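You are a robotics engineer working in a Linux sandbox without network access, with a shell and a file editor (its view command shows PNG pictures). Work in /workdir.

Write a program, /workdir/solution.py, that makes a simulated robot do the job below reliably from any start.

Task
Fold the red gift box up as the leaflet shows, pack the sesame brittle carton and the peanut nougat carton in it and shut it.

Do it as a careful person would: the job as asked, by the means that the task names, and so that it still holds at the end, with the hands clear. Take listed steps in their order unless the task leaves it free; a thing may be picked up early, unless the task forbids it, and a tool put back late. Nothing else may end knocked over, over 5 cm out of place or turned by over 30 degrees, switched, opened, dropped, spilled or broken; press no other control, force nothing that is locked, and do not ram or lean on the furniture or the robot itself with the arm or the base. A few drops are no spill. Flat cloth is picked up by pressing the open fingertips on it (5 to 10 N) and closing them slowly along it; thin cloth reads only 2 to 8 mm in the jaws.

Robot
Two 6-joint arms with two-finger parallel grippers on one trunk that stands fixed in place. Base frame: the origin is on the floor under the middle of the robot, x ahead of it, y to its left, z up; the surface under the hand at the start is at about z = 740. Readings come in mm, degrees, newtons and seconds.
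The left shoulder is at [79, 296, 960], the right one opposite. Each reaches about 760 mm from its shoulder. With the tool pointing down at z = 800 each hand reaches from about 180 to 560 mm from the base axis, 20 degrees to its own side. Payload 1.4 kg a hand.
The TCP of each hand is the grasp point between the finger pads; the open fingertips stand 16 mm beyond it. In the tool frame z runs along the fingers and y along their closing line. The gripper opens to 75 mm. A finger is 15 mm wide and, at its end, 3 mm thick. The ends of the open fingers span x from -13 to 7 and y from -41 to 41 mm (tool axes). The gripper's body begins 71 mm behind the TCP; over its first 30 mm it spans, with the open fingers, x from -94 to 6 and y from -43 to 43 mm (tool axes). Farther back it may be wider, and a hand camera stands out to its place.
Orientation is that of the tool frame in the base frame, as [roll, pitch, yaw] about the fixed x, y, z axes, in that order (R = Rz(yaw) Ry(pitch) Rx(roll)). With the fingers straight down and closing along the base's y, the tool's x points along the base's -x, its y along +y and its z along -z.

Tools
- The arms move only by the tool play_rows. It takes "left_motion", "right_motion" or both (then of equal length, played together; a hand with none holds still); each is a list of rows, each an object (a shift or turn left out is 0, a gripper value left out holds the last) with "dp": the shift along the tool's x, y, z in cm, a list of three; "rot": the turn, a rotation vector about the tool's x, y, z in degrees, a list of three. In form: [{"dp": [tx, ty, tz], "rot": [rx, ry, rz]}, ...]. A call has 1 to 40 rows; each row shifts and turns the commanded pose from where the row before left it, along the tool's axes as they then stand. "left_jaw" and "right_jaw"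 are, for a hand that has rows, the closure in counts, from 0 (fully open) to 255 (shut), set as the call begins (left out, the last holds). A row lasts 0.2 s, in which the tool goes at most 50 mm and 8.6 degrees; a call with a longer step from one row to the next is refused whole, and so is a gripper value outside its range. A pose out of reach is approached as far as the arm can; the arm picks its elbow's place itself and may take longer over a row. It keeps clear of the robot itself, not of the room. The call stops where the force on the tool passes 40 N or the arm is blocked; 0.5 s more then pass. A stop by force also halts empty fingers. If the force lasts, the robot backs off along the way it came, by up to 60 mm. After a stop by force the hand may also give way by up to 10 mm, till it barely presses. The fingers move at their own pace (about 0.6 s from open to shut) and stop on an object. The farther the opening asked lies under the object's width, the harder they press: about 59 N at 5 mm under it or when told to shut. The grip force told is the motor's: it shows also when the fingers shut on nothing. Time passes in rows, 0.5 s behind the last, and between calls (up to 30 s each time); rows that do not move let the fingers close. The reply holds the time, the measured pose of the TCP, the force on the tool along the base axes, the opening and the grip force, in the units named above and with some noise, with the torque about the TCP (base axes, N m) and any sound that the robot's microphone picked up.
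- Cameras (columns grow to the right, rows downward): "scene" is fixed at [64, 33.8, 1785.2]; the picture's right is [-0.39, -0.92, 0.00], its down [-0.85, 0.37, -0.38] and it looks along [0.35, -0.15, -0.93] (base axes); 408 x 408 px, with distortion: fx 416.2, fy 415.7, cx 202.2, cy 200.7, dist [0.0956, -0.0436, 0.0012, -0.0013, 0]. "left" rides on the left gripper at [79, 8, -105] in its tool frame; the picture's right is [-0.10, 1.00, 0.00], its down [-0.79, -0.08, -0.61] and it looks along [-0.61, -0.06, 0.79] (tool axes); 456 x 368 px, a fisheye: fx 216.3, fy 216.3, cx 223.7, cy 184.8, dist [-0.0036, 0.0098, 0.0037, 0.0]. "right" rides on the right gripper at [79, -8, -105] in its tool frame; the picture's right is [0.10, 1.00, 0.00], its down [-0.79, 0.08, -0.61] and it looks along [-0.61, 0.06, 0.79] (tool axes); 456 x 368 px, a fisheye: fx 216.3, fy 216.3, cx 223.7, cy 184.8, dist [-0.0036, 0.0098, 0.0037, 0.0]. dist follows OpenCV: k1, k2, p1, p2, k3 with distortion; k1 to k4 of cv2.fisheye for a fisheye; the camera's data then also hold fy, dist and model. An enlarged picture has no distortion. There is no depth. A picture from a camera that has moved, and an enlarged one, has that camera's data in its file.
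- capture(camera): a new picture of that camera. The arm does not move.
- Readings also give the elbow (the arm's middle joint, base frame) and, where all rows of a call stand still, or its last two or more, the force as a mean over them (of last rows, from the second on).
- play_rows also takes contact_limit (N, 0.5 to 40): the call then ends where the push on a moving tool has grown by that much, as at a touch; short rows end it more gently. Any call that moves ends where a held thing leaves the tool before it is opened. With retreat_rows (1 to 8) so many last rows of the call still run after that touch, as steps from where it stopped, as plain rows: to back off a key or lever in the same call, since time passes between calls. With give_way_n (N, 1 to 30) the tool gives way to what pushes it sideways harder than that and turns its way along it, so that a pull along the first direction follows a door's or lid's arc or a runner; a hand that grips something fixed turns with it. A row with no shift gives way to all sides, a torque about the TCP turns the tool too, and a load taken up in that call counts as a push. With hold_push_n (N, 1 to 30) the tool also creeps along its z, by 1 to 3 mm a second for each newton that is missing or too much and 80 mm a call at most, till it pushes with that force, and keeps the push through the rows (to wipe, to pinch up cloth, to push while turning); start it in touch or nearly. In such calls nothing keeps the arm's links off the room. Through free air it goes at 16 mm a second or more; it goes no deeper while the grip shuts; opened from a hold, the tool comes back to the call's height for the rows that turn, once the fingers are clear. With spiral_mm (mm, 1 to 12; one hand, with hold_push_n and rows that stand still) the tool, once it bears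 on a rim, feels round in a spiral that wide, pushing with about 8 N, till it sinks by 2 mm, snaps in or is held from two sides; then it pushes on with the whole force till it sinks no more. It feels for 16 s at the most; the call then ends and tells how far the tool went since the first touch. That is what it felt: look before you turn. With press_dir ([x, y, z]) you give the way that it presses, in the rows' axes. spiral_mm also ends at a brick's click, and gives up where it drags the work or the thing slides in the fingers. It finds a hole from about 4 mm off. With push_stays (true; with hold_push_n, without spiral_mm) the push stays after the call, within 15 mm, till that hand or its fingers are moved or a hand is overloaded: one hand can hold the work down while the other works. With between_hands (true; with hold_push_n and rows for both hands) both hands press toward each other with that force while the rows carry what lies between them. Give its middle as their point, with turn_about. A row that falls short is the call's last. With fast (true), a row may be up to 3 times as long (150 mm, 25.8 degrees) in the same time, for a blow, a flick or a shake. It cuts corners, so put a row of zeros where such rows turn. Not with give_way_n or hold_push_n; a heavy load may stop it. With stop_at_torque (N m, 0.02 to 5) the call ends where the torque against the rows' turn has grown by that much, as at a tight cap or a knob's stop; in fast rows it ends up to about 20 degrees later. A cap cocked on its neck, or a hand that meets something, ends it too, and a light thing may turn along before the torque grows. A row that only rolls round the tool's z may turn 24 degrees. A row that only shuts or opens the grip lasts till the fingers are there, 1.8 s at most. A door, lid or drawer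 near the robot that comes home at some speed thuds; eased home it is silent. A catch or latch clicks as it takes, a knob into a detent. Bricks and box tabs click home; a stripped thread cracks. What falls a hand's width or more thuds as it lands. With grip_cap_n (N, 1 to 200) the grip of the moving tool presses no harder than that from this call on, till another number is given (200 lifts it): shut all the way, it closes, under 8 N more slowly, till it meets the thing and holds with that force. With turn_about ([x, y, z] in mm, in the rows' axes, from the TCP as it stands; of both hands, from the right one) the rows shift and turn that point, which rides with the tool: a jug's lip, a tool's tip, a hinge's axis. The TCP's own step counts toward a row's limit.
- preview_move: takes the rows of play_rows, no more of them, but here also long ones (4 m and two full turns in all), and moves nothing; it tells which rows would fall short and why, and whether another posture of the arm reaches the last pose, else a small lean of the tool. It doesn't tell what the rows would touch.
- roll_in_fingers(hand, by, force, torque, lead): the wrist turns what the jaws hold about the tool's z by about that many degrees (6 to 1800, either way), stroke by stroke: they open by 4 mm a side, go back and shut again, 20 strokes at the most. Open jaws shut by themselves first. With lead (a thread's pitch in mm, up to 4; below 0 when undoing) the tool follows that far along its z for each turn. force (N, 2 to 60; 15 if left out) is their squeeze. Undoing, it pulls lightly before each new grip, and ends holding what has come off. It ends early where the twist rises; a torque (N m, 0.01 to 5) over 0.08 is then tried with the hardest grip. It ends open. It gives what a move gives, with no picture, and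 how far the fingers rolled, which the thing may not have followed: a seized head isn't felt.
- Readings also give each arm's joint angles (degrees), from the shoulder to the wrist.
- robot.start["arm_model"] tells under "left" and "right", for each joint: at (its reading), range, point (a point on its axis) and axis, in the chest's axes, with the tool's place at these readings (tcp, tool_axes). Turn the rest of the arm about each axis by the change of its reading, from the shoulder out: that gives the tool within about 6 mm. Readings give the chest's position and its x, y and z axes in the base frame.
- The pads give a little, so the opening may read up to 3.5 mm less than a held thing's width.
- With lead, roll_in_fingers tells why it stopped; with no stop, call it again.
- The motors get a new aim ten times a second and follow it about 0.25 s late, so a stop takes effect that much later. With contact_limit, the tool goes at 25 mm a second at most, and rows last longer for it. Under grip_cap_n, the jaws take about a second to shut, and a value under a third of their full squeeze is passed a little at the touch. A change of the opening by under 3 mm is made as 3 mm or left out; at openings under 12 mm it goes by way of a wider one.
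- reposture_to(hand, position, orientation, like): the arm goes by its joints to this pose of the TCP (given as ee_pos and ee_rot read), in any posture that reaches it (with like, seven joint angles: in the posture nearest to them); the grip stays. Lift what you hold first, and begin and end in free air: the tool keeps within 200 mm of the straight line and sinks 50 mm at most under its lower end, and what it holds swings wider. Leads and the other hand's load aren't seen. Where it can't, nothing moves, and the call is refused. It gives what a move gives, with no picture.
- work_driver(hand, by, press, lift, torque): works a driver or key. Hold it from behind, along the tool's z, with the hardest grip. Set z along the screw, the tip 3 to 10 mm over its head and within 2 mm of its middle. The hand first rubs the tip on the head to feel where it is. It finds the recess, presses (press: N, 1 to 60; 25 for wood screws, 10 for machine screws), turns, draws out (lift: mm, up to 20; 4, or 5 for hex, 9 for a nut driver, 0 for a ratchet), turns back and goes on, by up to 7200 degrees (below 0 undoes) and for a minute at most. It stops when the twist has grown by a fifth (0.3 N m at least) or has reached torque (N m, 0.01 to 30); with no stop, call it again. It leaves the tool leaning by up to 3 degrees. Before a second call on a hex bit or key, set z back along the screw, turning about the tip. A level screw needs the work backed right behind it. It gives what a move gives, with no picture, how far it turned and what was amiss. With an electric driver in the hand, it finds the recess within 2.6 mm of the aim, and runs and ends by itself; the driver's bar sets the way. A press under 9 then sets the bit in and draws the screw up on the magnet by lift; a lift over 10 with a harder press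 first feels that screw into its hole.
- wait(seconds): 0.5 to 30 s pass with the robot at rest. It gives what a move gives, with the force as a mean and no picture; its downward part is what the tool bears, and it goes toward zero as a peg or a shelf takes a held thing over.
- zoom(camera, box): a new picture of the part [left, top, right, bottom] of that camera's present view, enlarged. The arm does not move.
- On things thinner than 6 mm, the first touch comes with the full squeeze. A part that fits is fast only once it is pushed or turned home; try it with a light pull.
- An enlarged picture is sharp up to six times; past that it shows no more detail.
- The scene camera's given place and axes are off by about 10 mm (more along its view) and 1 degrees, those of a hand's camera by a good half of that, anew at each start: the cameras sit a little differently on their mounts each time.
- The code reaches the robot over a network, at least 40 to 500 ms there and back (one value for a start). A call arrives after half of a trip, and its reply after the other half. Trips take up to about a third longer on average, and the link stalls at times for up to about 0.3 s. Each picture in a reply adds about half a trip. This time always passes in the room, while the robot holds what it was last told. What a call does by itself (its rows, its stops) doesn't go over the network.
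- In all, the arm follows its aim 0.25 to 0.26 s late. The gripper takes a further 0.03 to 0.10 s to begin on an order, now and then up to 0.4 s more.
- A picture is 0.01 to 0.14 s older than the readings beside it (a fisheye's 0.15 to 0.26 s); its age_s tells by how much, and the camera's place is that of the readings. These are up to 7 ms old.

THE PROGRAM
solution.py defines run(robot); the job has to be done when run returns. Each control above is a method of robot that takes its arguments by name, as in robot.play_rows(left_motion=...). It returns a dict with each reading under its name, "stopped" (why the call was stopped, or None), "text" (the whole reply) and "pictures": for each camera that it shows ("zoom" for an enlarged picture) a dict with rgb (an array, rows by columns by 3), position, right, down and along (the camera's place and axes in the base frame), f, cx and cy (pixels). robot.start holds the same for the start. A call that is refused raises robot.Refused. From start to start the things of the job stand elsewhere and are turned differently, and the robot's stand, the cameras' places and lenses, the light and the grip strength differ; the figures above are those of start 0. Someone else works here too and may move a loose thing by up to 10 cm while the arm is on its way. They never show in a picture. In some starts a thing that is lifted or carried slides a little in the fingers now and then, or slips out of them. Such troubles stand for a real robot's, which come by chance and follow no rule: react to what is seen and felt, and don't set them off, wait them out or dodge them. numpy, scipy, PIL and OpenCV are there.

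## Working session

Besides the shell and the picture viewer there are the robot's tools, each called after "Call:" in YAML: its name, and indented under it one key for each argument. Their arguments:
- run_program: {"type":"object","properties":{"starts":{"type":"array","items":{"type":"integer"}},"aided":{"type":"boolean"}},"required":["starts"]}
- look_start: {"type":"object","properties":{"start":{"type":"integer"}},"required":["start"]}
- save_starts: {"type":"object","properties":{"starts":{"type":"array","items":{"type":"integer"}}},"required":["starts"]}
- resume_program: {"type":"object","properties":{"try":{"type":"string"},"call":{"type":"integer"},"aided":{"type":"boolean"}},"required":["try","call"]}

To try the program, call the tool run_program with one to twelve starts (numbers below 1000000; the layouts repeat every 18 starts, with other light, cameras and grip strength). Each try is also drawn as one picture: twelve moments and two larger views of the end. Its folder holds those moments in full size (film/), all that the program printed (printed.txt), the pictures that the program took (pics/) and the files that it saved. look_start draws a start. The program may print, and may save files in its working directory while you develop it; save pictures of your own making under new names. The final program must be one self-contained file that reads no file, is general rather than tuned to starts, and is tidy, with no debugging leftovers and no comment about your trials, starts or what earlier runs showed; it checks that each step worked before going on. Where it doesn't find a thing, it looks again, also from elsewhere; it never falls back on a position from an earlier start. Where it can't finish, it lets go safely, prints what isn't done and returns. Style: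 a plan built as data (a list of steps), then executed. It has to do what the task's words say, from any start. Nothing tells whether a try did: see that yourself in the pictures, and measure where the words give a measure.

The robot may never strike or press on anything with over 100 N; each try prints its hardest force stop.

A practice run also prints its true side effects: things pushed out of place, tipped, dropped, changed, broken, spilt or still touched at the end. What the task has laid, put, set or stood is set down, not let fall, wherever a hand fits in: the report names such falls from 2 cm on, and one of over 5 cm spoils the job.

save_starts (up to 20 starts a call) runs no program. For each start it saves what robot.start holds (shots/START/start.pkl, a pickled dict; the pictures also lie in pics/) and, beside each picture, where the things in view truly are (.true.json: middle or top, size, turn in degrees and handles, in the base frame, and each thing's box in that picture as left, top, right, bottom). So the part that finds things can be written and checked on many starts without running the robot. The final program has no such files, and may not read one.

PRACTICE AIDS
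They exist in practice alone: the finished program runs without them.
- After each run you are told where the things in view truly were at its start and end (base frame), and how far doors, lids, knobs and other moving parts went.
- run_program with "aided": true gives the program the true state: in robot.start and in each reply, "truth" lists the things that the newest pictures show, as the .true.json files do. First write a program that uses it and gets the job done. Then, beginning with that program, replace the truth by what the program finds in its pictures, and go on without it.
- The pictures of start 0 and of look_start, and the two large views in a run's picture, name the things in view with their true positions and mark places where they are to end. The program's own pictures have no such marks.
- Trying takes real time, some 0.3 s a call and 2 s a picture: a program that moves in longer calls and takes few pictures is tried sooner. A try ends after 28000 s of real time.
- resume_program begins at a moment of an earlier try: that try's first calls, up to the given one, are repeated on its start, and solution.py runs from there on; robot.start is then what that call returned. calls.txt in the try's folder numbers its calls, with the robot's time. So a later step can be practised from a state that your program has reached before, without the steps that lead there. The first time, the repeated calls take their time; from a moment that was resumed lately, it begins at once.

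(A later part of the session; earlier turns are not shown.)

```bash
cd /workdir; awk '$1>=300 && $1<=348' runs/094_start3003/log.txt | cut -c1-330; ls runs/094_start3003; ls runs/094_start3003/pics | wc -l
```

```text
 302  625   look  lr 0.99 [374.7  -6.4 269.6] (382 -5 -90) front=74 back=80 lid=-20 lbe=-28 rfe=84/84 rbe=86/86 rw=11/12
 302  625 STEP 9 fold the left back ear in
 303  629   mv pin:1638<fold_ear:1763  r[179  -5  11] d[ 0 -2  0] F[0 0 2] o74.5  
 304  633   mv pin:1639<fold_ear:1763  r[174  -5   4] d[ 4 -2 -1] F[ 2  0 25] o74.5  
 305  633   look check_unmoved:1276<fold_ear:1764 l 1.00 [373.9  -5.7 269.2] (382 -4 -90) front=75 back=80 lid=-20 lbe=-28 rfe=83/84 rbe=86/86 rw=11/12
 306  638   mv fold_ear:1768  l[-101  111   20] d[-14   0  20] F[0 0 2] o0.0 stopped in row 21 (left hand): the force on the tool passed its limit at 40 N (the readings are from after the stop); the commanded pose is now the measured one ['stopped in row 21 (left hand): the force on the tool passed its limit at 40 N (the reading
 306  638 !! fold the left back ear in: Setback('a move fell short (stopped in row 21 (left hand): the force on the tool passed its limit at 40 N (the readings are from after the stop); the commanded pose is now the measured one)')
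 307  640   mv withdraw:1335  l[-114  110   39] d[0 0 0] F[1 0 0] o0.0  
 308  642   mv withdraw:1336  l[-151   92   66] d[-1 -3 -6] F[-1  4 -3] o0.0  
 309  643   mv withdraw:1337  l[-151   92  160] d[-2 -2 -6] F[ 1  2 -2] o0.0  
 310  645   mv withdraw:1335  r[175  -4   5] d[1 0 0] F[0 1 1] o74.5  
 311  647   mv withdraw:1336  r[201  -4  48] d[ 1 -4 -3] F[-1  1 -1] o74.5  
 312  649   mv withdraw:1337  r[201  -4 160] d[ 0 -2 -2] F[ 0  0 -2] o74.5  
 313  654   mv watch:1238<find_box:1283  l[-150  -40  150] d[ 0  0 -2] F[1 3 0] o75.0 r[150 -40 150] d[ 2 -1 -2] F[0 2 1] o74.5  
 317  656   look find_box:1286 lr 0.98 [374.5  -4.8 269.4] (382 -3 -90) front=75 back=80 lid=-20 lbe=-28 rfe=82/84 rbe=86/86 rw=11/12
 317  656 !! again fold the left back ear in
 318  659   mv pin:1638<fold_ear:1763  r[179  -5  11] d[ 0 -1 -1] F[1 1 2] o74.5  
 319  663   mv pin:1639<fold_ear:1763  r[174  -5   4] d[4 0 0] F[ 2 -2 22] o74.4  
 320  663   look check_unmoved:1276<fold_ear:1764 l 1.00 [374.7  -4.4 269.4] (382 -3 -90) front=75 back=80 lid=-20 lbe=-27 rfe=81/84 rbe=86/86 rw=12/12
 321  669   mv fold_ear:1768  l[-101  111   20] d[-7  2 18] F[0 0 0] o0.0 stopped in row 21 (left hand): the force on the tool passed its limit at 40 N (the readings are from after the stop); the commanded pose is now the measured one ['stopped in row 21 (left hand): the force on the tool passed its limit at 40 N (the readings a
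 321  669 !! fold the left back ear in: Setback('a move fell short (stopped in row 21 (left hand): the force on the tool passed its limit at 40 N (the readings are from after the stop); the commanded pose is now the measured one)')
 322  670   mv withdraw:1335  l[-107  113   37] d[-1  1  0] F[0 1 1] o0.0  
 323  672   mv withdraw:1336  l[-145   95   64] d[-2 -1 -5] F[ 1  3 -2] o0.0  
 324  674   mv withdraw:1337  l[-145   95  160] d[ 0 -1 -5] F[ 0 -1 -2] o0.0  
 325  675   mv withdraw:1335  r[172  -4   6] d[ 2  0 -1] F[ 0 -1  1] o74.5  
 326  677   mv withdraw:1336  r[199  -4  48] d[ 1 -2 -3] F[ 0 -1 -1] o74.5  
 327  679   mv withdraw:1337  r[199  -4 160] d[ 0 -2 -4] F[ 0  0 -2] o74.5  
 328  684   mv watch:1238<find_box:1283  l[-150  -40  150] d[ 1 -1 -2] F[0 4 0] o74.9 r[150 -40 150] d[ 1 -3 -3] F[0 2 1] o74.5  
 332  686   look find_box:1286 lr 0.98 [375.1  -3.5 269.3] (383 -2 -90) front=75 back=80 lid=-20 lbe=-28 rfe=81/84 rbe=86/86 rw=11/12
 332  686 !! again fold the left back ear in
 333  690   mv pin:1638<fold_ear:1763  r[179  -5  11] d[ 0 -4 -2] F[ 1 -2  1] o74.5  
 334  693   mv pin:1639<fold_ear:1763  r[174  -5   4] d[ 4 -5 -1] F[ 2 -4 26] o74.1  
 335  693   look check_unmoved:1276<fold_ear:1764 l 1.00 [375.5  -3.2 269.3] (383 -1 -90) front=75 back=80 lid=-20 lbe=-28 rfe=81/84 rbe=86/86 rw=12/12
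 336  699   mv fold_ear:1768  l[-101  111   20] d[-7  2 13] F[ -6 -12  11] o0.0 g41  
 337  704   mv fold_ear:1769  l[-65  19  25] d[2 2 2] F[-2 -2 -2] o0.0 g41  
 338  705   mv bend:1649<fold_ear:1770  l[-54  25  26] d[4 1 2] F[-3 -2  2] o0.0 g41  
 339  706   mv bend:1649<fold_ear:1770  l[-45  34  25] d[1 0 0] F[-4 -3  2] o0.0 g41  
 340  708   mv bend:1649<fold_ear:1770  l[-40  43  24] d[ 0 -1  0] F[-3 -2  1] o0.0 g41  
 341  712   mv fold_ear:1771  l[-144   -5   73] d[0 1 1] F[ 0  2 -2] o0.0 g41  
 342  716   mv unpin:1642<fold_ear:1772  r[216  -5  71] d[ 0 -1 -2] F[ 0  0 -2] o74.5  
 343  720   mv watch:1238  l[-150  -40  150] d[-1 -1  1] F[ 0  0 -2] o74.6 r[150 -40 150] d[-1  0  0] F[0 2 0] o74.5  
 347  722   look  lr 0.96 [375.6  -2.3 269.5] (383 -1 -90) front=74 back=72 lid=-20 lbe=85/83 rfe=80/84 rbe=86/86 rw=11/12
 347  722 STEP 10 fold the left front ear in
 348  726   mv pin:1638<fold_ear:1763  r[179  -5  11] d[ 0 -3 -2] F[0 3 1] o74.5  
calls.txt
ck_01.pkl
ck_02.pkl
ck_03.pkl
ck_04.pkl
ck_05.pkl
ck_06.pkl
ck_07.pkl
ck_08.pkl
ck_09.pkl
ck_10.pkl
ck_11.pkl
ck_12.pkl
ck_13.pkl
ck_14.pkl
ck_15.pkl
film
film.png
log.txt
looks.pkl
map.png
pics
printed.txt
solution.py
228
```

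```bash
cd /workdir; cat src/f_rig.py; cat src/h_pose.py
```

```text
# ---------------------------------------------------------------- moving and looking

FINGER_END = np.array([6.0, 2.0, 15.5])      # as the hand's camera sees it; y counts from the finger's inner face


def aim(at, heading, lean=(0, 0), force=(0, 0, 0), point=TIP):
    """A waypoint: the tool's point is at this place and pushes with this force, the tool standing as tool() says."""
    return vec(at, heading, lean, force, point)


def aim_axes(at, rot, force=(0, 0, 0), point=TIP):
    """Like aim, for a tool whose axes are given."""
    back = -rot[:, 2]
    lean = unit(back[:2]) * np.degrees(np.arccos(np.clip(back[2], -1, 1)))
    upright = matrix([lean[1], -lean[0], 0]) @ rot
    return aim(at, np.degrees(np.arctan2(upright[1, 0], upright[0, 0])), lean, force, point)


def lowest(heading, lean=(0, 0), opening=0.0):
    """The point of the fingers' ends that comes down on the table first."""
    down = np.clip(-tool(heading, *lean)[2] * 20, -1, 1)
    return TIP + [5 * down[0], (2 + opening / 2) * down[1], 0]


def shifted(waypoint, x=0.0, y=0.0, z=0.0):
    return waypoint + vec(x, y, z, np.zeros(9))


def pushing(waypoint, force):
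    return vec(waypoint[:6], force, waypoint[9:])


def backed_off(waypoint, mm):
    """The waypoint drawn back along the fingers, with no push."""
    return pushing(shifted(waypoint, *-mm * tool(*waypoint[3:6])[:, 2]), np.zeros(3))


def in_room(hand, waypoint, frame):
    """A waypoint written for the right hand in a frame [x, y, yaw] on the table; the left takes its mirror image."""
    if hand == 'left':
        waypoint = waypoint * [-1, 1, 1, -1, -1, 1, -1, 1, 1, 1, -1, 1] + 180 * np.eye(12)[3]
    spin = turn(UP, frame[2])
    at, heading, lean, force, point = np.split(waypoint, [3, 4, 6, 9])
    return aim(spin @ at + vec(frame[:2], TABLE), heading + frame[2], spin[:2, :2] @ lean, spin @ force, point)


def as_rows(shift, spin, parts):
    """A shift and a turn of the tool as so many rows."""
    return [{'dp': (shift @ matrix(spin * k / parts) / (10 * parts)).tolist(), 'rot': (spin / parts).tolist()} for k in range(parts)]


class Rig:
    """The robot, moved along waypoints of its fingertips' true places."""

    def __init__(self, robot):
        self.robot, self.reading = robot, robot.start
        chest, axes = np.array(self.reading['chest position']), self.reading['chest axes']
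        self.arms = {hand: Arm(self.reading['arm_model'][hand], chest, axes) for hand in HANDS}
        self.belief = Belief(self.arms)
        self.sent, self.planned, self.force, self.lead, self.mount = {}, {}, {}, {}, {}
        self.clicks = 0             # how many have been heard
        self.working = HANDS        # the hands that were moved last
        self.unsure_fingers = {(hand, side): [] for hand in HANDS for side in (-1, 1)}      # where each has shown
        for hand in HANDS:
            self.take_over(hand)
            view, (p, rot) = View(self.reading['pictures'][hand]), self.sent[hand]
            self.mount[hand] = (view.place - p) @ rot, rot.T @ view.rot

    def call(self, control, **arguments):
        reply = getattr(self.robot, control)(**arguments)
        self.clicks += reply.get('text', '').count('click')
        if 'clock' in reply:
            self.reading = reply
        return reply

    def joints(self, hand):
        return np.array(self.reading[hand + '_joint angles'])[Arm.JOINTS]

    def take_over(self, hand):
        """Goes on from where the hand is read to be."""
        rot = Rotation.from_euler('xyz', self.reading[hand + '_ee_rot'], degrees=True).as_matrix()
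        self.sent[hand] = np.array(self.reading[hand + '_ee_pos'], float), rot
        self.planned[hand], self.force[hand], self.lead[hand] = self.joints(hand), np.zeros(3), np.zeros(6)

    def start_afresh(self, hand):
        """Makes the robot's aim for a hand and ours the same again, which a move that falls short puts apart."""
        lead = self.lead[hand]
        self.take_over(hand)
        self.lead[hand] = lead
        try:
            self.call('reposture_to', hand=hand, position=self.reading[hand + '_ee_pos'],
                      orientation=self.reading[hand + '_ee_rot'], like=self.reading[hand + '_joint angles'])
        except self.robot.Refused as refusal:
            print(f'the {hand} hand was not set afresh ({refusal})')

    def opening(self, hand):
        return self.reading[hand + '_opening']

    def felt(self, hand, point=TIP):
        """Where a point of the tool truly is in the box frame, mirrored for the left hand as its waypoints are."""
        side = 1 if hand == 'right' else -1
        p, rot, _, _ = self.arms[hand].true_chain(self.joints(hand), self.lead[hand])
        return self.belief.to_box(p + rot @ (point * [1, side, 1])) * [side, 1, 1]

    def off(self, hand, waypoint):
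        """How far, on the level, the hand truly is from a waypoint in the box frame."""
        return (self.felt(hand, waypoint[9:]) - waypoint[:3]) * [1, 1, 0]

    def natural(self, hand, at):
        """The heading at which this hand's wrist is not rolled."""
        x, y = self.arms[hand].points[0][:2] - at[:2]
        return np.degrees(np.arctan2(y, x)) % 360

    def present(self, hand, point=TIP):
        """The waypoint, in the room, that the hand was last sent to."""
        p, rot, _, _ = self.arms[hand].true_chain(self.planned[hand])
        return aim_axes(p + rot @ point, rot, self.force[hand], point)

    def posture(self, hand, waypoint, near=None):
        near = vec(30, 30, 90, 50, 90, 0) if near is None else near
        return self.arms[hand].solve(waypoint[:3], tool(*waypoint[3:6]), waypoint[9:], near)

    def ease(self, hand, waypoints, opening):
        """The least ease of the arm at these waypoints."""
        postures = (self.posture(hand, waypoint) for waypoint in waypoints)
        return min(self.arms[hand].ease(q, opening) if reached else -50 for q, reached in postures)

    def step(self, hand, waypoint, roughly):
        """The shift and turn that bring the hand to a waypoint, allowing for its soft and sticking joints."""
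        arm = self.arms[hand]
        q, reached = self.posture(hand, waypoint, self.planned[hand])
        if not reached and not roughly:
            raise Setback(f'the {hand} hand cannot reach {np.round(waypoint[:6])}')
        self.lead[hand] = np.clip(self.lead[hand] + (q - self.planned[hand]) / 0.1, -1, 1)
        self.planned[hand], self.force[hand] = q, waypoint[6:9]
        p, rot, points, axes = arm.chain(q)
        torque = np.cross(axes, p + rot @ waypoint[9:] - points) @ waypoint[6:9]
        q = q + torque / STIFFNESS + (STICTION + BACKLASH) * self.lead[hand]
        p, rot, _, _ = arm.chain(np.clip(q, *arm.range.T))
        (last_p, last_rot), self.sent[hand] = self.sent[hand], (p, rot)
        return (p - last_p) @ last_rot, rotvec(last_rot.T @ rot)

    def move(self, paths, speed=120, rest=0, jaws=None, roughly=False, may_slide=False, **options):
        """Moves each hand of paths through its waypoints (in the room), the hands keeping step.

        With roughly, poses that the joints do not allow are approached as nearly as they do.
        With may_slide, the move goes on to its last waypoints once if it stops, as where the card slips or jolts.
        """
        plans = {hand: [self.present(hand, path[0][9:])] + [w.copy() for w in path] for hand, path in paths.items()}
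        stages = max(map(len, plans.values()))
        for hand, plan in plans.items():
            plan += [plan[-1]] * (stages - len(plan))
            for w in plan:
                w[3] = self.natural(hand, w) + wrap(w[3] - self.natural(hand, w))
        kept = [dict(d) for d in (self.sent, self.planned, self.force, self.lead)]
        rows = {hand: [] for hand in plans}
        try:
            for k in range(1, stages):
                changes = [np.split(plan[k] - plan[k - 1], [3, 6, 9]) for plan in plans.values()]
                count = max(max(np.linalg.norm(shift) * 5 / speed, 1,
                                np.linalg.norm(spin) / min(5, speed / 8) + np.linalg.norm(force) / 2)
                            for shift, spin, force, _ in changes)
                for t in np.linspace(0, 1, int(np.ceil(count)) + 1)[1:]:
                    steps = [self.step(hand, plan[k - 1] + t * (plan[k] - plan[k - 1]), roughly) for hand, plan in plans.items()]
                    parts = 1 + int(max(max(np.linalg.norm(shift) / 48, np.linalg.norm(spin) / 8.4) for shift, spin in steps))
                    for hand, (shift, spin) in zip(plans, steps):
                        rows[hand] += as_rows(shift, spin, parts)
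        except Setback:
            self.sent, self.planned, self.force, self.lead = kept
            raise
        for hand, opening in (jaws or {}).items():
            options[hand + '_jaw'] = int(round(255 * (1 - opening / 75)))
        self.working, total = tuple(paths), len(next(iter(rows.values()))) + rest
        for first in range(0, total, 40):
            motions = {hand + '_motion': (r + [{}] * rest)[first:first + 40] for hand, r in rows.items()}
            try:
                reply = self.call('play_rows', **motions, **options)
            except self.robot.Refused as refusal:
                reply = {'stopped': f'refused: {refusal}'}
            if reply['stopped'] or 'out of reach' in reply['text']:
                for hand in HANDS:
                    self.take_over(hand) if reply['stopped'] else self.start_afresh(hand)
                if may_slide and reply['stopped']:
                    return self.move({hand: path[-1:] for hand, path in paths.items()}, speed, rest, **options)
                raise Setback(f'a move fell short ({reply["stopped"] or "out of reach"})')

    def go(self, paths, frame=None, **options):
        """Like move, with waypoints as in_room takes them; the frame is the box's unless given."""
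        frame = self.belief.pose if frame is None else frame
        self.move({hand: [in_room(hand, w, frame) for w in path] for hand, path in paths.items()}, **options)

    def jaws(self, openings, **options):
        self.move({hand: [self.present(hand)] for hand in openings}, jaws=openings, rest=4, **options)

    def shot(self, camera, box=None):
        """A new picture, or an enlarged part of one, with what is needed to place its camera."""
        if box is None:
            shot = View(self.call('capture', camera=camera)['pictures'][camera])
        else:
            shot = View(self.call('zoom', camera=camera, box=[int(v) for v in box])['pictures']['zoom'])
        shot.camera, shot.mount = camera, self.mount[camera]
        shot.q, shot.lead = self.joints(camera), self.lead[camera]
        shot.play = 0.5 + 0.15 * np.linalg.norm(self.force[camera])
        return shot

    def learn_fingers(self, whole):
        """Finds the ends of the open fingers in a shot's camera, and learns from each once two pictures agree on it."""
        for (hand, side), seen in list(self.unsure_fingers.items()):
            if hand != whole.camera:
                continue
            point = (FINGER_END + [0, 37.5, 0]) * [1, side, 1]
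            middle = whole.lens(self.belief.finger_ray(whole, point))
            close = self.shot(hand, vec(middle - [38, 34], middle + [38, 34]))
            ends = [close.lens(self.belief.finger_ray(close, point + [ahead, 0, 0])) for ahead in (0, 1)]
            pixel = finger_end(close, unit(ends[1] - ends[0]))
            if pixel is None or np.linalg.norm(pixel - ends[0]) > close.focal[0] / 7:
                continue
            ray = close.rays(pixel) @ close.rot
            if any(np.linalg.norm(ray - earlier) < 0.004 for earlier in seen):
                self.belief.learn_finger(close, point, pixel)
                del self.unsure_fingers[hand, side]
            seen.append(ray)


# ---------------------------------------------------------------- where the hands go
# All in the box frame and written for the right hand; the left hand takes the mirror image.

WATCH = aim((150, -40, 150), -20, (35, -12))
OTHER_WATCH = aim((170, -70, 190), -60, (10, -15))
SURVEY = [aim((200, -40, 210), -90), aim((190, 10, 190), -65, (10, -18))]
OUTWARD = aim((370, 10, 210), -90)
CLOSE_VIEWS = [aim((40, -40, 150), -70), aim((60, -60, 110), -10, (20, 0)),
               aim((10, -50, 110), -120, (5, -20)), aim((30, 0, 100), -50, (25, -20))]
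BESIDE_LID = aim((170, 100, 100), -80, (25, -20))
ASIDE = aim((260, -50, 190), -70, (10, -5))
BESIDE_BOX = shifted(ASIDE, x=-30, z=-40)


def folded(**angles):
    """The blank with these creases, on both sides alike, at these angles and the others flat."""
    return Shape([angles.get(fold.split(' ', 1)[-1].replace(' ', '_'), 0) for fold in FOLDS])


def keyed(keys, at):
    """The row of a table at this value of its first column."""
    keys = np.array(keys, float)
    return np.array([np.interp(at, keys[:, 0], column) for column in keys.T[1:]])


def touching(shape, name, waypoint, opening=0.0, sides=(-1, 1)):
    """The waypoint, shifted square to a panel till the fingers just touch the panel's outer face."""
    i = NAMES.index(name)
    points = ((fingers(opening, sides) - waypoint[9:]) @ tool(*waypoint[3:6]).T + waypoint[:3] - shape.shift[i]) @ shape.rot[i]
    over = within(OUTLINES[i], points[:, :2])
    return shifted(waypoint, *-shape.normal(name) * points[over, 2].max()) if over.any() else waypoint


def pinching(shape, name, at, bearing, force=(0, 0, 0), point=TIP):
    """The fingers either side of a panel at a point of it, coming from this bearing on the flat blank."""
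    rot = shape.rot[NAMES.index(name)] @ turn(UP, bearing) @ np.array([[0, 0, -1], [-1, 0, 0], [0, 1, 0]])
    return aim_axes(shape.place(name, (*at, CARD / 2)), rot, force, point)


def pinning(at, heading, lean):
    """Both open fingertips on the flat card, the hand leaning toward its camera."""
    lean = lean * vec(cos(heading), sin(heading))
    return aim(vec(at, 1), heading, lean, point=lowest(heading, lean))


ON_LID = pinning((48, 165), -35, 30)
ON_SIDE_WALL = pinning((178, -5), 0, 32)


def spanning(finger, out, heading, lean, opening, tilt=0.0, force=0.0, share=1.0):
    """One fingertip on the card at a place and the other toward out, the hand tipped over the first by tilt.

    The first finger takes this share of the force.
    """
    lean = lean * vec(cos(heading), sin(heading))
    point = lowest(heading, lean)
    point[1] = (opening / 2 + 2) * (1 - 2 * share) * np.sign(tool(heading)[:, 1] @ out)
    rot = turn(np.cross(out, UP), tilt - 2) @ tool(heading, *lean)
    return aim_axes(finger + share * CARD * UP + (opening + 4) * (1 - share) * out, rot, -force * UP, point)


def lid_lift(back, lid, wing, force=0.0):
    """The pinch on the wing by which the lid and the back wall are raised; it swivels as they rise."""
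    shape = folded(back=back, lid=lid, wing=wing)
    bearing = np.interp(back, [0, 15, 30, 45, 60, 75], [-15, -12, 0, 15, 32, 48])
    return pinching(shape, 'right wing', (98, 166), bearing, force * shape.normal('back'), vec(0, 0, 8))


def lid_push(back):
    """The same pinch, keeping the lid about upright while the back wall leans into the box."""
    return lid_lift(back, np.interp(back, [70, 146, 163], [87, 103, 116]) - back, np.interp(back, [75, 109], [42, 17]))


def front_push(angle):
    shape = folded(front=angle)
    return aim(shape.place('front', (30, -99.5, -2)), 0, (10, -20), np.interp(angle, [30, 100], [1, 3]) * shape.normal('front'))


EAR_WAYS = {   # the ear's angle, the hand's heading and lean, and the angle to which the ear's wall gives
    'front': [(-10, -120, 30, 0, 88), (45, -105, 33, -8, 90), (90, -55, 33, -16, 87), (125, -28, 20, -8, 82),
              (160, -20, 5, -2, 78)],
    'back': [(-25, -108, 50, -24, 88), (55, -106, 48, -27, 88), (95, -88, 34, -37, 86), (125, -88, 10, -42, 80),
             (165, -88, -2, -42, 77)]}


def ear_push(wall, angle):
    heading, lean_x, lean_y, upright = keyed(EAR_WAYS[wall], angle)
    shape, name = folded(**{wall: upright, wall + '_ear': angle}), f'right {wall} ear'
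    way = 1 if wall == 'front' else -1
    force = np.interp(angle, [0, 90], [0.3, 1.2]) * vec(-sin(angle), way * cos(angle), 0)
    return touching(shape, name, aim(shape.place(name, (114.5, -way * 73.5, -4)), heading, (lean_x, lean_y), force))


def ear_pinch(back, ear, force=(0, 0, 0)):
    return pinching(folded(back=back, back_ear=ear), 'right back ear', (106, 86.5), 62, force)


def wall_pinch(y=-53.8, z=37.0, tilt=0.0):
    """The pinch on the front wall; tilt lifts the box's far side."""
    rot, pivot = turn((0, 1, 0), tilt), vec(78, 0, 0)
    return aim_axes(pivot + rot @ (vec(46, y, z) - pivot) + UP * tilt / 4, rot @ tool(0, 33, 0))


def side_hold(gap=0.0, force=0.0):
    """Both open fingertips against the upright side wall."""
    return aim((80 + gap, 0, 26), 0, (42, 0), (-force, 0, 0), vec(-4, 0, 16))


def side_push(outer, rest, force):
    """The shut fingers under the side wall; rest is the bend of its other two creases together."""
    shape = folded(outer=outer, top=rest / 2, inner=rest / 2)
    lean = keyed([(8, 47, -18), (45, 40, -18), (90, 20, -20)], outer)
    start = aim(shape.place('right inner', (178, -18, -4)), -90, lean, force * shape.normal('right inner'))
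    return touching(shape, 'right inner', start)


def side_roll(angle, outer=90.0, force=0.0):
    """The inner one of the open fingers behind the inner wall, which stands at this angle to the floor."""
    shape = folded(outer=outer, top=(angle - outer) / 2, inner=(angle - outer) / 2)
    lean = np.interp(angle, [45, 90, 150, 180, 220, 270], [30, 25, 20, 15, 11, 0]), -20
    start = aim(shape.place('right inner', (181, -20, -3)), -90, lean, force * shape.normal('right inner'), TIP + [0, 26.5, 0])
    return touching(shape, 'right inner', start, 50, (1,))


def side_squeeze(x=75.6, z=20.0, force=0.0):
    """The fingers astride the doubled side wall."""
    return aim((x, -20, z), -90, (0, -14), (0, 0, -force))


def wing_pinch(lid, wing, force=0.0):
    return pinching(folded(back=89.5, lid=lid, wing=wing), 'right wing', (101, 178), 24, (0, 0, -force))


def tuck_pinch(lid, tuck, force=0.0):
    return pinching(folded(back=89.5, lid=lid, tuck=tuck), 'tuck', (42, 244), 38, (0, 0, -force))


def lid_corner(lid, out=0.0, off=0.0, up=0.0, force=(0, 0, 0)):
    """One finger behind the lid and the other, 50 mm ahead of it, on the wing."""
    shape = folded(back=89.5, lid=lid)
    rot = turn((1, 0, 0), np.interp(lid, [-15, 10, 50], [12, 15, 40])) @ tool(-135, 20, 20)
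    start = aim_axes(shape.place('lid', (68.5, 175.6, 33)), rot, force, vec(6, -25, 16))
    return shifted(touching(shape, 'lid', start, 50, (1,)), *vec(out, 0, 0) + shape.rot[NAMES.index('lid')] @ vec(0, up, -off))


def ridge_span(tuck):
    """The opening of fingers that hold lid and tuck 32 mm either side of their crease."""
    return 64 * cos(tuck / 2) + CARD * sin(tuck / 2)


def ridge_grip(lid, tuck, lean, force=0.0):
    """The fingers astride the crease between lid and tuck."""
    rot = turn((1, 0, 0), lean) @ tool(0, 8, 0)
    at = folded(back=89.5, lid=lid, tuck=tuck).place('tuck', (25, 248.4, 0))
    return aim_axes(at, rot, (0, 0, -force), vec(5, ridge_span(tuck) / 2, 16))


def lid_press(lid, opening, force=0.0):
    """The rear one of the open fingers on the lid."""
    at = folded(back=89.5, lid=lid).place('lid', (15, 184.4, 0))
    return aim(at, 0, (8, 0), (0, 0, -force), vec(5, -opening / 2, 16))
```

```bash
cd /workdir; for d in runs/*; do s=${d##*start}; if [ $((s % 18)) = 15 ] && [ -f $d/log.txt ]; then echo "== $d"; grep -E "fold_ear:[0-9]+  l\[-10[0-9] +1[01][0-9]" $d/log.txt | cut -c1-140; fi; done; echo; grep -h -E "fold_ear:[0-9]+  l\[-10[0-9] +1[01][0-9]" runs/0[789]*/log.txt | cut -c1-110 | awk '{print}' | tail -60; cat runs/094_start3003/printed.txt | tail -30 | cut -c1-250
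```

```text
== runs/075_start15
 362  815   mv fold_ear:1690  l[-101  111   20] d[-6  7  9] F[-3 -1  4] o0.0 g45  
== runs/078_start33
== runs/079_start51
 319  581   mv fold_ear:1740  l[-101  111   20] d[-6  4 12] F[-6 -8 10] o0.0 g44  
== runs/080_start777777
 318  685   mv fold_ear:1754  l[-101  111   20] d[-11   0  15] F[-11 -14  16] o0.0 g40  
== runs/085_start2013
 305  665   mv fold_ear:1762  l[-101  111   20] d[-9  1 13] F[-10 -15  16] o0.0 g44  
== runs/087_start3003
 307  632   mv fold_ear:1762  l[-101  111   20] d[-12  -2  14] F[-10 -14  16] o0.0 g41  
== runs/088_start4011
 370  700   mv fold_ear:1763  l[-101  111   20] d[-9  0 13] F[ -9 -13  14] o0.0 g39  
== runs/094_start3003
 306  638   mv fold_ear:1768  l[-101  111   20] d[-14   0  20] F[0 0 2] o0.0 stopped in row 21 (left hand): the force on the tool passed its
 321  669   mv fold_ear:1768  l[-101  111   20] d[-7  2 18] F[0 0 0] o0.0 stopped in row 21 (left hand): the force on the tool passed its li
 336  699   mv fold_ear:1768  l[-101  111   20] d[-7  2 13] F[ -6 -12  11] o0.0 g41  

 330  570   mv fold_ear:1762  l[-101  111   20] d[ 0 -3 -2] F[-1 -3  2] o0.0 g43  
 329  712   mv fold_ear:1762  l[-101  111   20] d[ 1 -1  0] F[-1 -3  1] o0.0 g44  
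 338  726   mv fold_ear:1762  l[-101  111   20] d[ 0 -3 -1] F[-1 -4  3] o0.0 g37  
 330  673   mv fold_ear:1762  l[-101  111   20] d[ 0 -4 -3] F[-1 -2  1] o0.0 g43  
 296  678   mv fold_ear:1762  l[-101  111   20] d[ 0 -1 -1] F[-1 -2  2] o0.0 g38  
 384  682   mv fold_ear:1762  l[-101  111   20] d[-1 -3 -1] F[-1 -2  1] o0.0 g40  
 403  752   mv fold_ear:1762  l[-101  111   20] d[ 0 -2 -3] F[-1 -3  2] o0.0 g36  
 317  609   mv fold_ear:1762  l[-101  111   20] d[ 0 -3 -4] F[ 0 -2  2] o0.0 g45  
 330  579   mv fold_ear:1762  l[-101  111   20] d[ 0 -2 -2] F[-1 -4  1] o0.0 g37  
 341  610   mv fold_ear:1762  l[-101  111   20] d[ 1 -2 -2] F[-1 -2  2] o0.0 g37  
 371  643   mv fold_ear:1762  l[-101  111   20] d[ 0 -3 -1] F[-1 -3  0] o0.0 g42  
 293  516   mv fold_ear:1762  l[-101  111   20] d[-1 -2 -1] F[-1 -2  2] o0.0 g45  
 319  694   mv fold_ear:1762  l[-101  111   20] d[ 1 -5  0] F[-1 -3  3] o0.0 g43  
 281  536   mv fold_ear:1762  l[-101  111   20] d[-1 -2 -1] F[-1 -4  2] o0.0 g40  
 305  665   mv fold_ear:1762  l[-101  111   20] d[-9  1 13] F[-10 -15  16] o0.0 g44  
 402  754   mv fold_ear:1762  l[-101  111   20] d[-1 -4 -3] F[ 0 -3  2] o0.0 g40  
 319  665   mv fold_ear:1762  l[-101  111   20] d[-1 -3 -2] F[-1 -1  0] o0.0 g41  
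 375  633   mv fold_ear:1762  l[-101  111   20] d[-1 -2 -3] F[-1 -3  3] o0.0 g39  
 345  757   mv fold_ear:1762  l[-101  111   20] d[ 0 -1 -1] F[-2 -3  4] o0.0 g44  
 312  566   mv fold_ear:1762  l[-101  111   20] d[ 0 -2 -1] F[-1 -1  3] o0.0 g41  
 387  671   mv fold_ear:1762  l[-101  111   20] d[-1 -3 -1] F[ 0 -3  2] o0.0 g40  
 293  514   mv fold_ear:1762  l[-101  111   20] d[-2 -2 -2] F[-1 -3  3] o0.0 g42  
 307  632   mv fold_ear:1762  l[-101  111   20] d[-12  -2  14] F[-10 -14  16] o0.0 g41  
 401  769   mv fold_ear:1762  l[-101  111   20] d[ 1 -1 -2] F[ 0 -3  2] o0.0 g38  
 308  575   mv fold_ear:1762  l[-101  111   20] d[ 0 -4 -1] F[-1 -1  2] o0.0 g37  
 269  535   mv fold_ear:1762  l[-101  111   20] d[ 1 -2 -1] F[-1 -2  2] o0.0 g40  
 376  650   mv fold_ear:1762  l[-101  111   20] d[-1 -1  0] F[ 0 -3  2] o0.0 g39  
 318  651   mv fold_ear:1762  l[-101  111   20] d[ 0 -2 -1] F[ 0 -3  2] o0.0 g46  
 368  628   mv fold_ear:1762  l[-101  111   20] d[-1 -2 -2] F[-1 -3  2] o0.0 g44  
 342  604   mv fold_ear:1762  l[-101  111   20] d[ 0 -3 -2] F[-1 -4  2] o0.0 g43  
 331  632   mv fold_ear:1762  l[-101  111   20] d[ 0 -3 -2] F[-1 -2  2] o0.0 g44  
 355  654   mv fold_ear:1763  l[-101  111   20] d[ 0 -3 -2] F[-1 -3  2] o0.0 g39  
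 407  796   mv fold_ear:1763  l[-101  111   20] d[ 1 -3 -2] F[ 0 -3  2] o0.0 g45  
 306  562   mv fold_ear:1763  l[-101  111   20] d[ 0 -1 -1] F[-2 -3  4] o0.0 g44  
 399  675   mv fold_ear:1763  l[-101  111   20] d[ 0 -3 -1] F[-1 -3  2] o0.0 g36  
 367  716   mv fold_ear:1763  l[-101  111   20] d[ 0 -3 -2] F[-1 -2  2] o0.0 g43  
 341  678   mv fold_ear:1763  l[-101  111   20] d[ 1 -3 -3] F[-1 -4  2] o0.0 g38  
 307  568   mv fold_ear:1763  l[-101  111   20] d[ 1 -2 -3] F[-1 -1  1] o0.0 g42  
 372  745   mv fold_ear:1763  l[-101  111   20] d[-1 -1 -1] F[ 0 -2  2] o0.0 g42  
 351  707   mv fold_ear:1763  l[-101  111   20] d[ 0 -2 -2] F[ 0 -1  2] o0.0 g45  
 346  651   mv fold_ear:1763  l[-101  111   20] d[ 0 -4 -1] F[-1 -3  2] o0.0 g43  
 280  527   mv fold_ear:1763  l[-101  111   20] d[-1 -1 -1] F[-2 -4  2] o0.0 g38  
 370  700   mv fold_ear:1763  l[-101  111   20] d[-9  0 13] F[ -9 -13  14] o0.0 g39  
 355  608   mv fold_ear:1763  l[-101  111   20] d[ 0 -1 -3] F[ 0 -3  2] o0.0 g45  
 379  703   mv fold_ear:1763  l[-101  111   20] d[ 1  1 -1] F[ 0 -4  2] o0.0 g39  
 305  555   mv fold_ear:1763  l[-101  111   20] d[ 0 -2 -1] F[-1 -3  2] o0.0 g42  
 379  665   mv fold_ear:1768  l[-101  111   20] d[ 0 -2 -1] F[-1 -3  2] o0.0 g42  
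 401  754   mv fold_ear:1768  l[-101  111   20] d[ 0 -2 -2] F[ 0 -2  2] o0.0 g41  
 345  759   mv fold_ear:1768  l[-101  111   20] d[-1 -2 -2] F[ 0 -3  2] o0.0 g44  
 295  546   mv fold_ear:1768  l[-101  111   20] d[ 0  0 -1] F[ 0 -2  2] o0.0 g45  
 282  507   mv fold_ear:1768  l[-101  111   20] d[-1  0 -2] F[-2 -3  2] o0.0 g38  
 306  638   mv fold_ear:1768  l[-101  111   20] d[-14   0  20] F[0 0 2] o0.0 stopped in row 21 (left hand): th
 321  669   mv fold_ear:1768  l[-101  111   20] d[-7  2 18] F[0 0 0] o0.0 stopped in row 21 (left hand): the f
 336  699   mv fold_ear:1768  l[-101  111   20] d[-7  2 13] F[ -6 -12  11] o0.0 g41  
 279  552   mv fold_ear:1768  l[-101  111   20] d[ 0 -1 -1] F[-1 -3  3] o0.0 g45  
 377  650   mv fold_ear:1768  l[-101  111   20] d[ 0 -2 -2] F[-1 -2  2] o0.0 g39  
 318  655   mv fold_ear:1768  l[-101  111   20] d[ 1 -4 -2] F[ 0 -3  2] o0.0 g45  
 369  633   mv fold_ear:1768  l[-101  111   20] d[ 0 -2 -1] F[-1 -2  1] o0.0 g43  
 330  592   mv fold_ear:1768  l[-101  111   20] d[ 0 -2 -1] F[ 0 -3  1] o0.0 g42  
 386  729   mv fold_ear:1768  l[-101  111   20] d[0 1 0] F[-1 -2  2] o0.0 g34  
FAILED step 14 t=993 real=1296 fold the left back ear in: Setback('a move fell short (stopped in row 21 (left hand): the force on the tool pa | again 9 | fold the left back ear in: Setback('a move fell short (stopped in row 21 (left hand): the force 
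```

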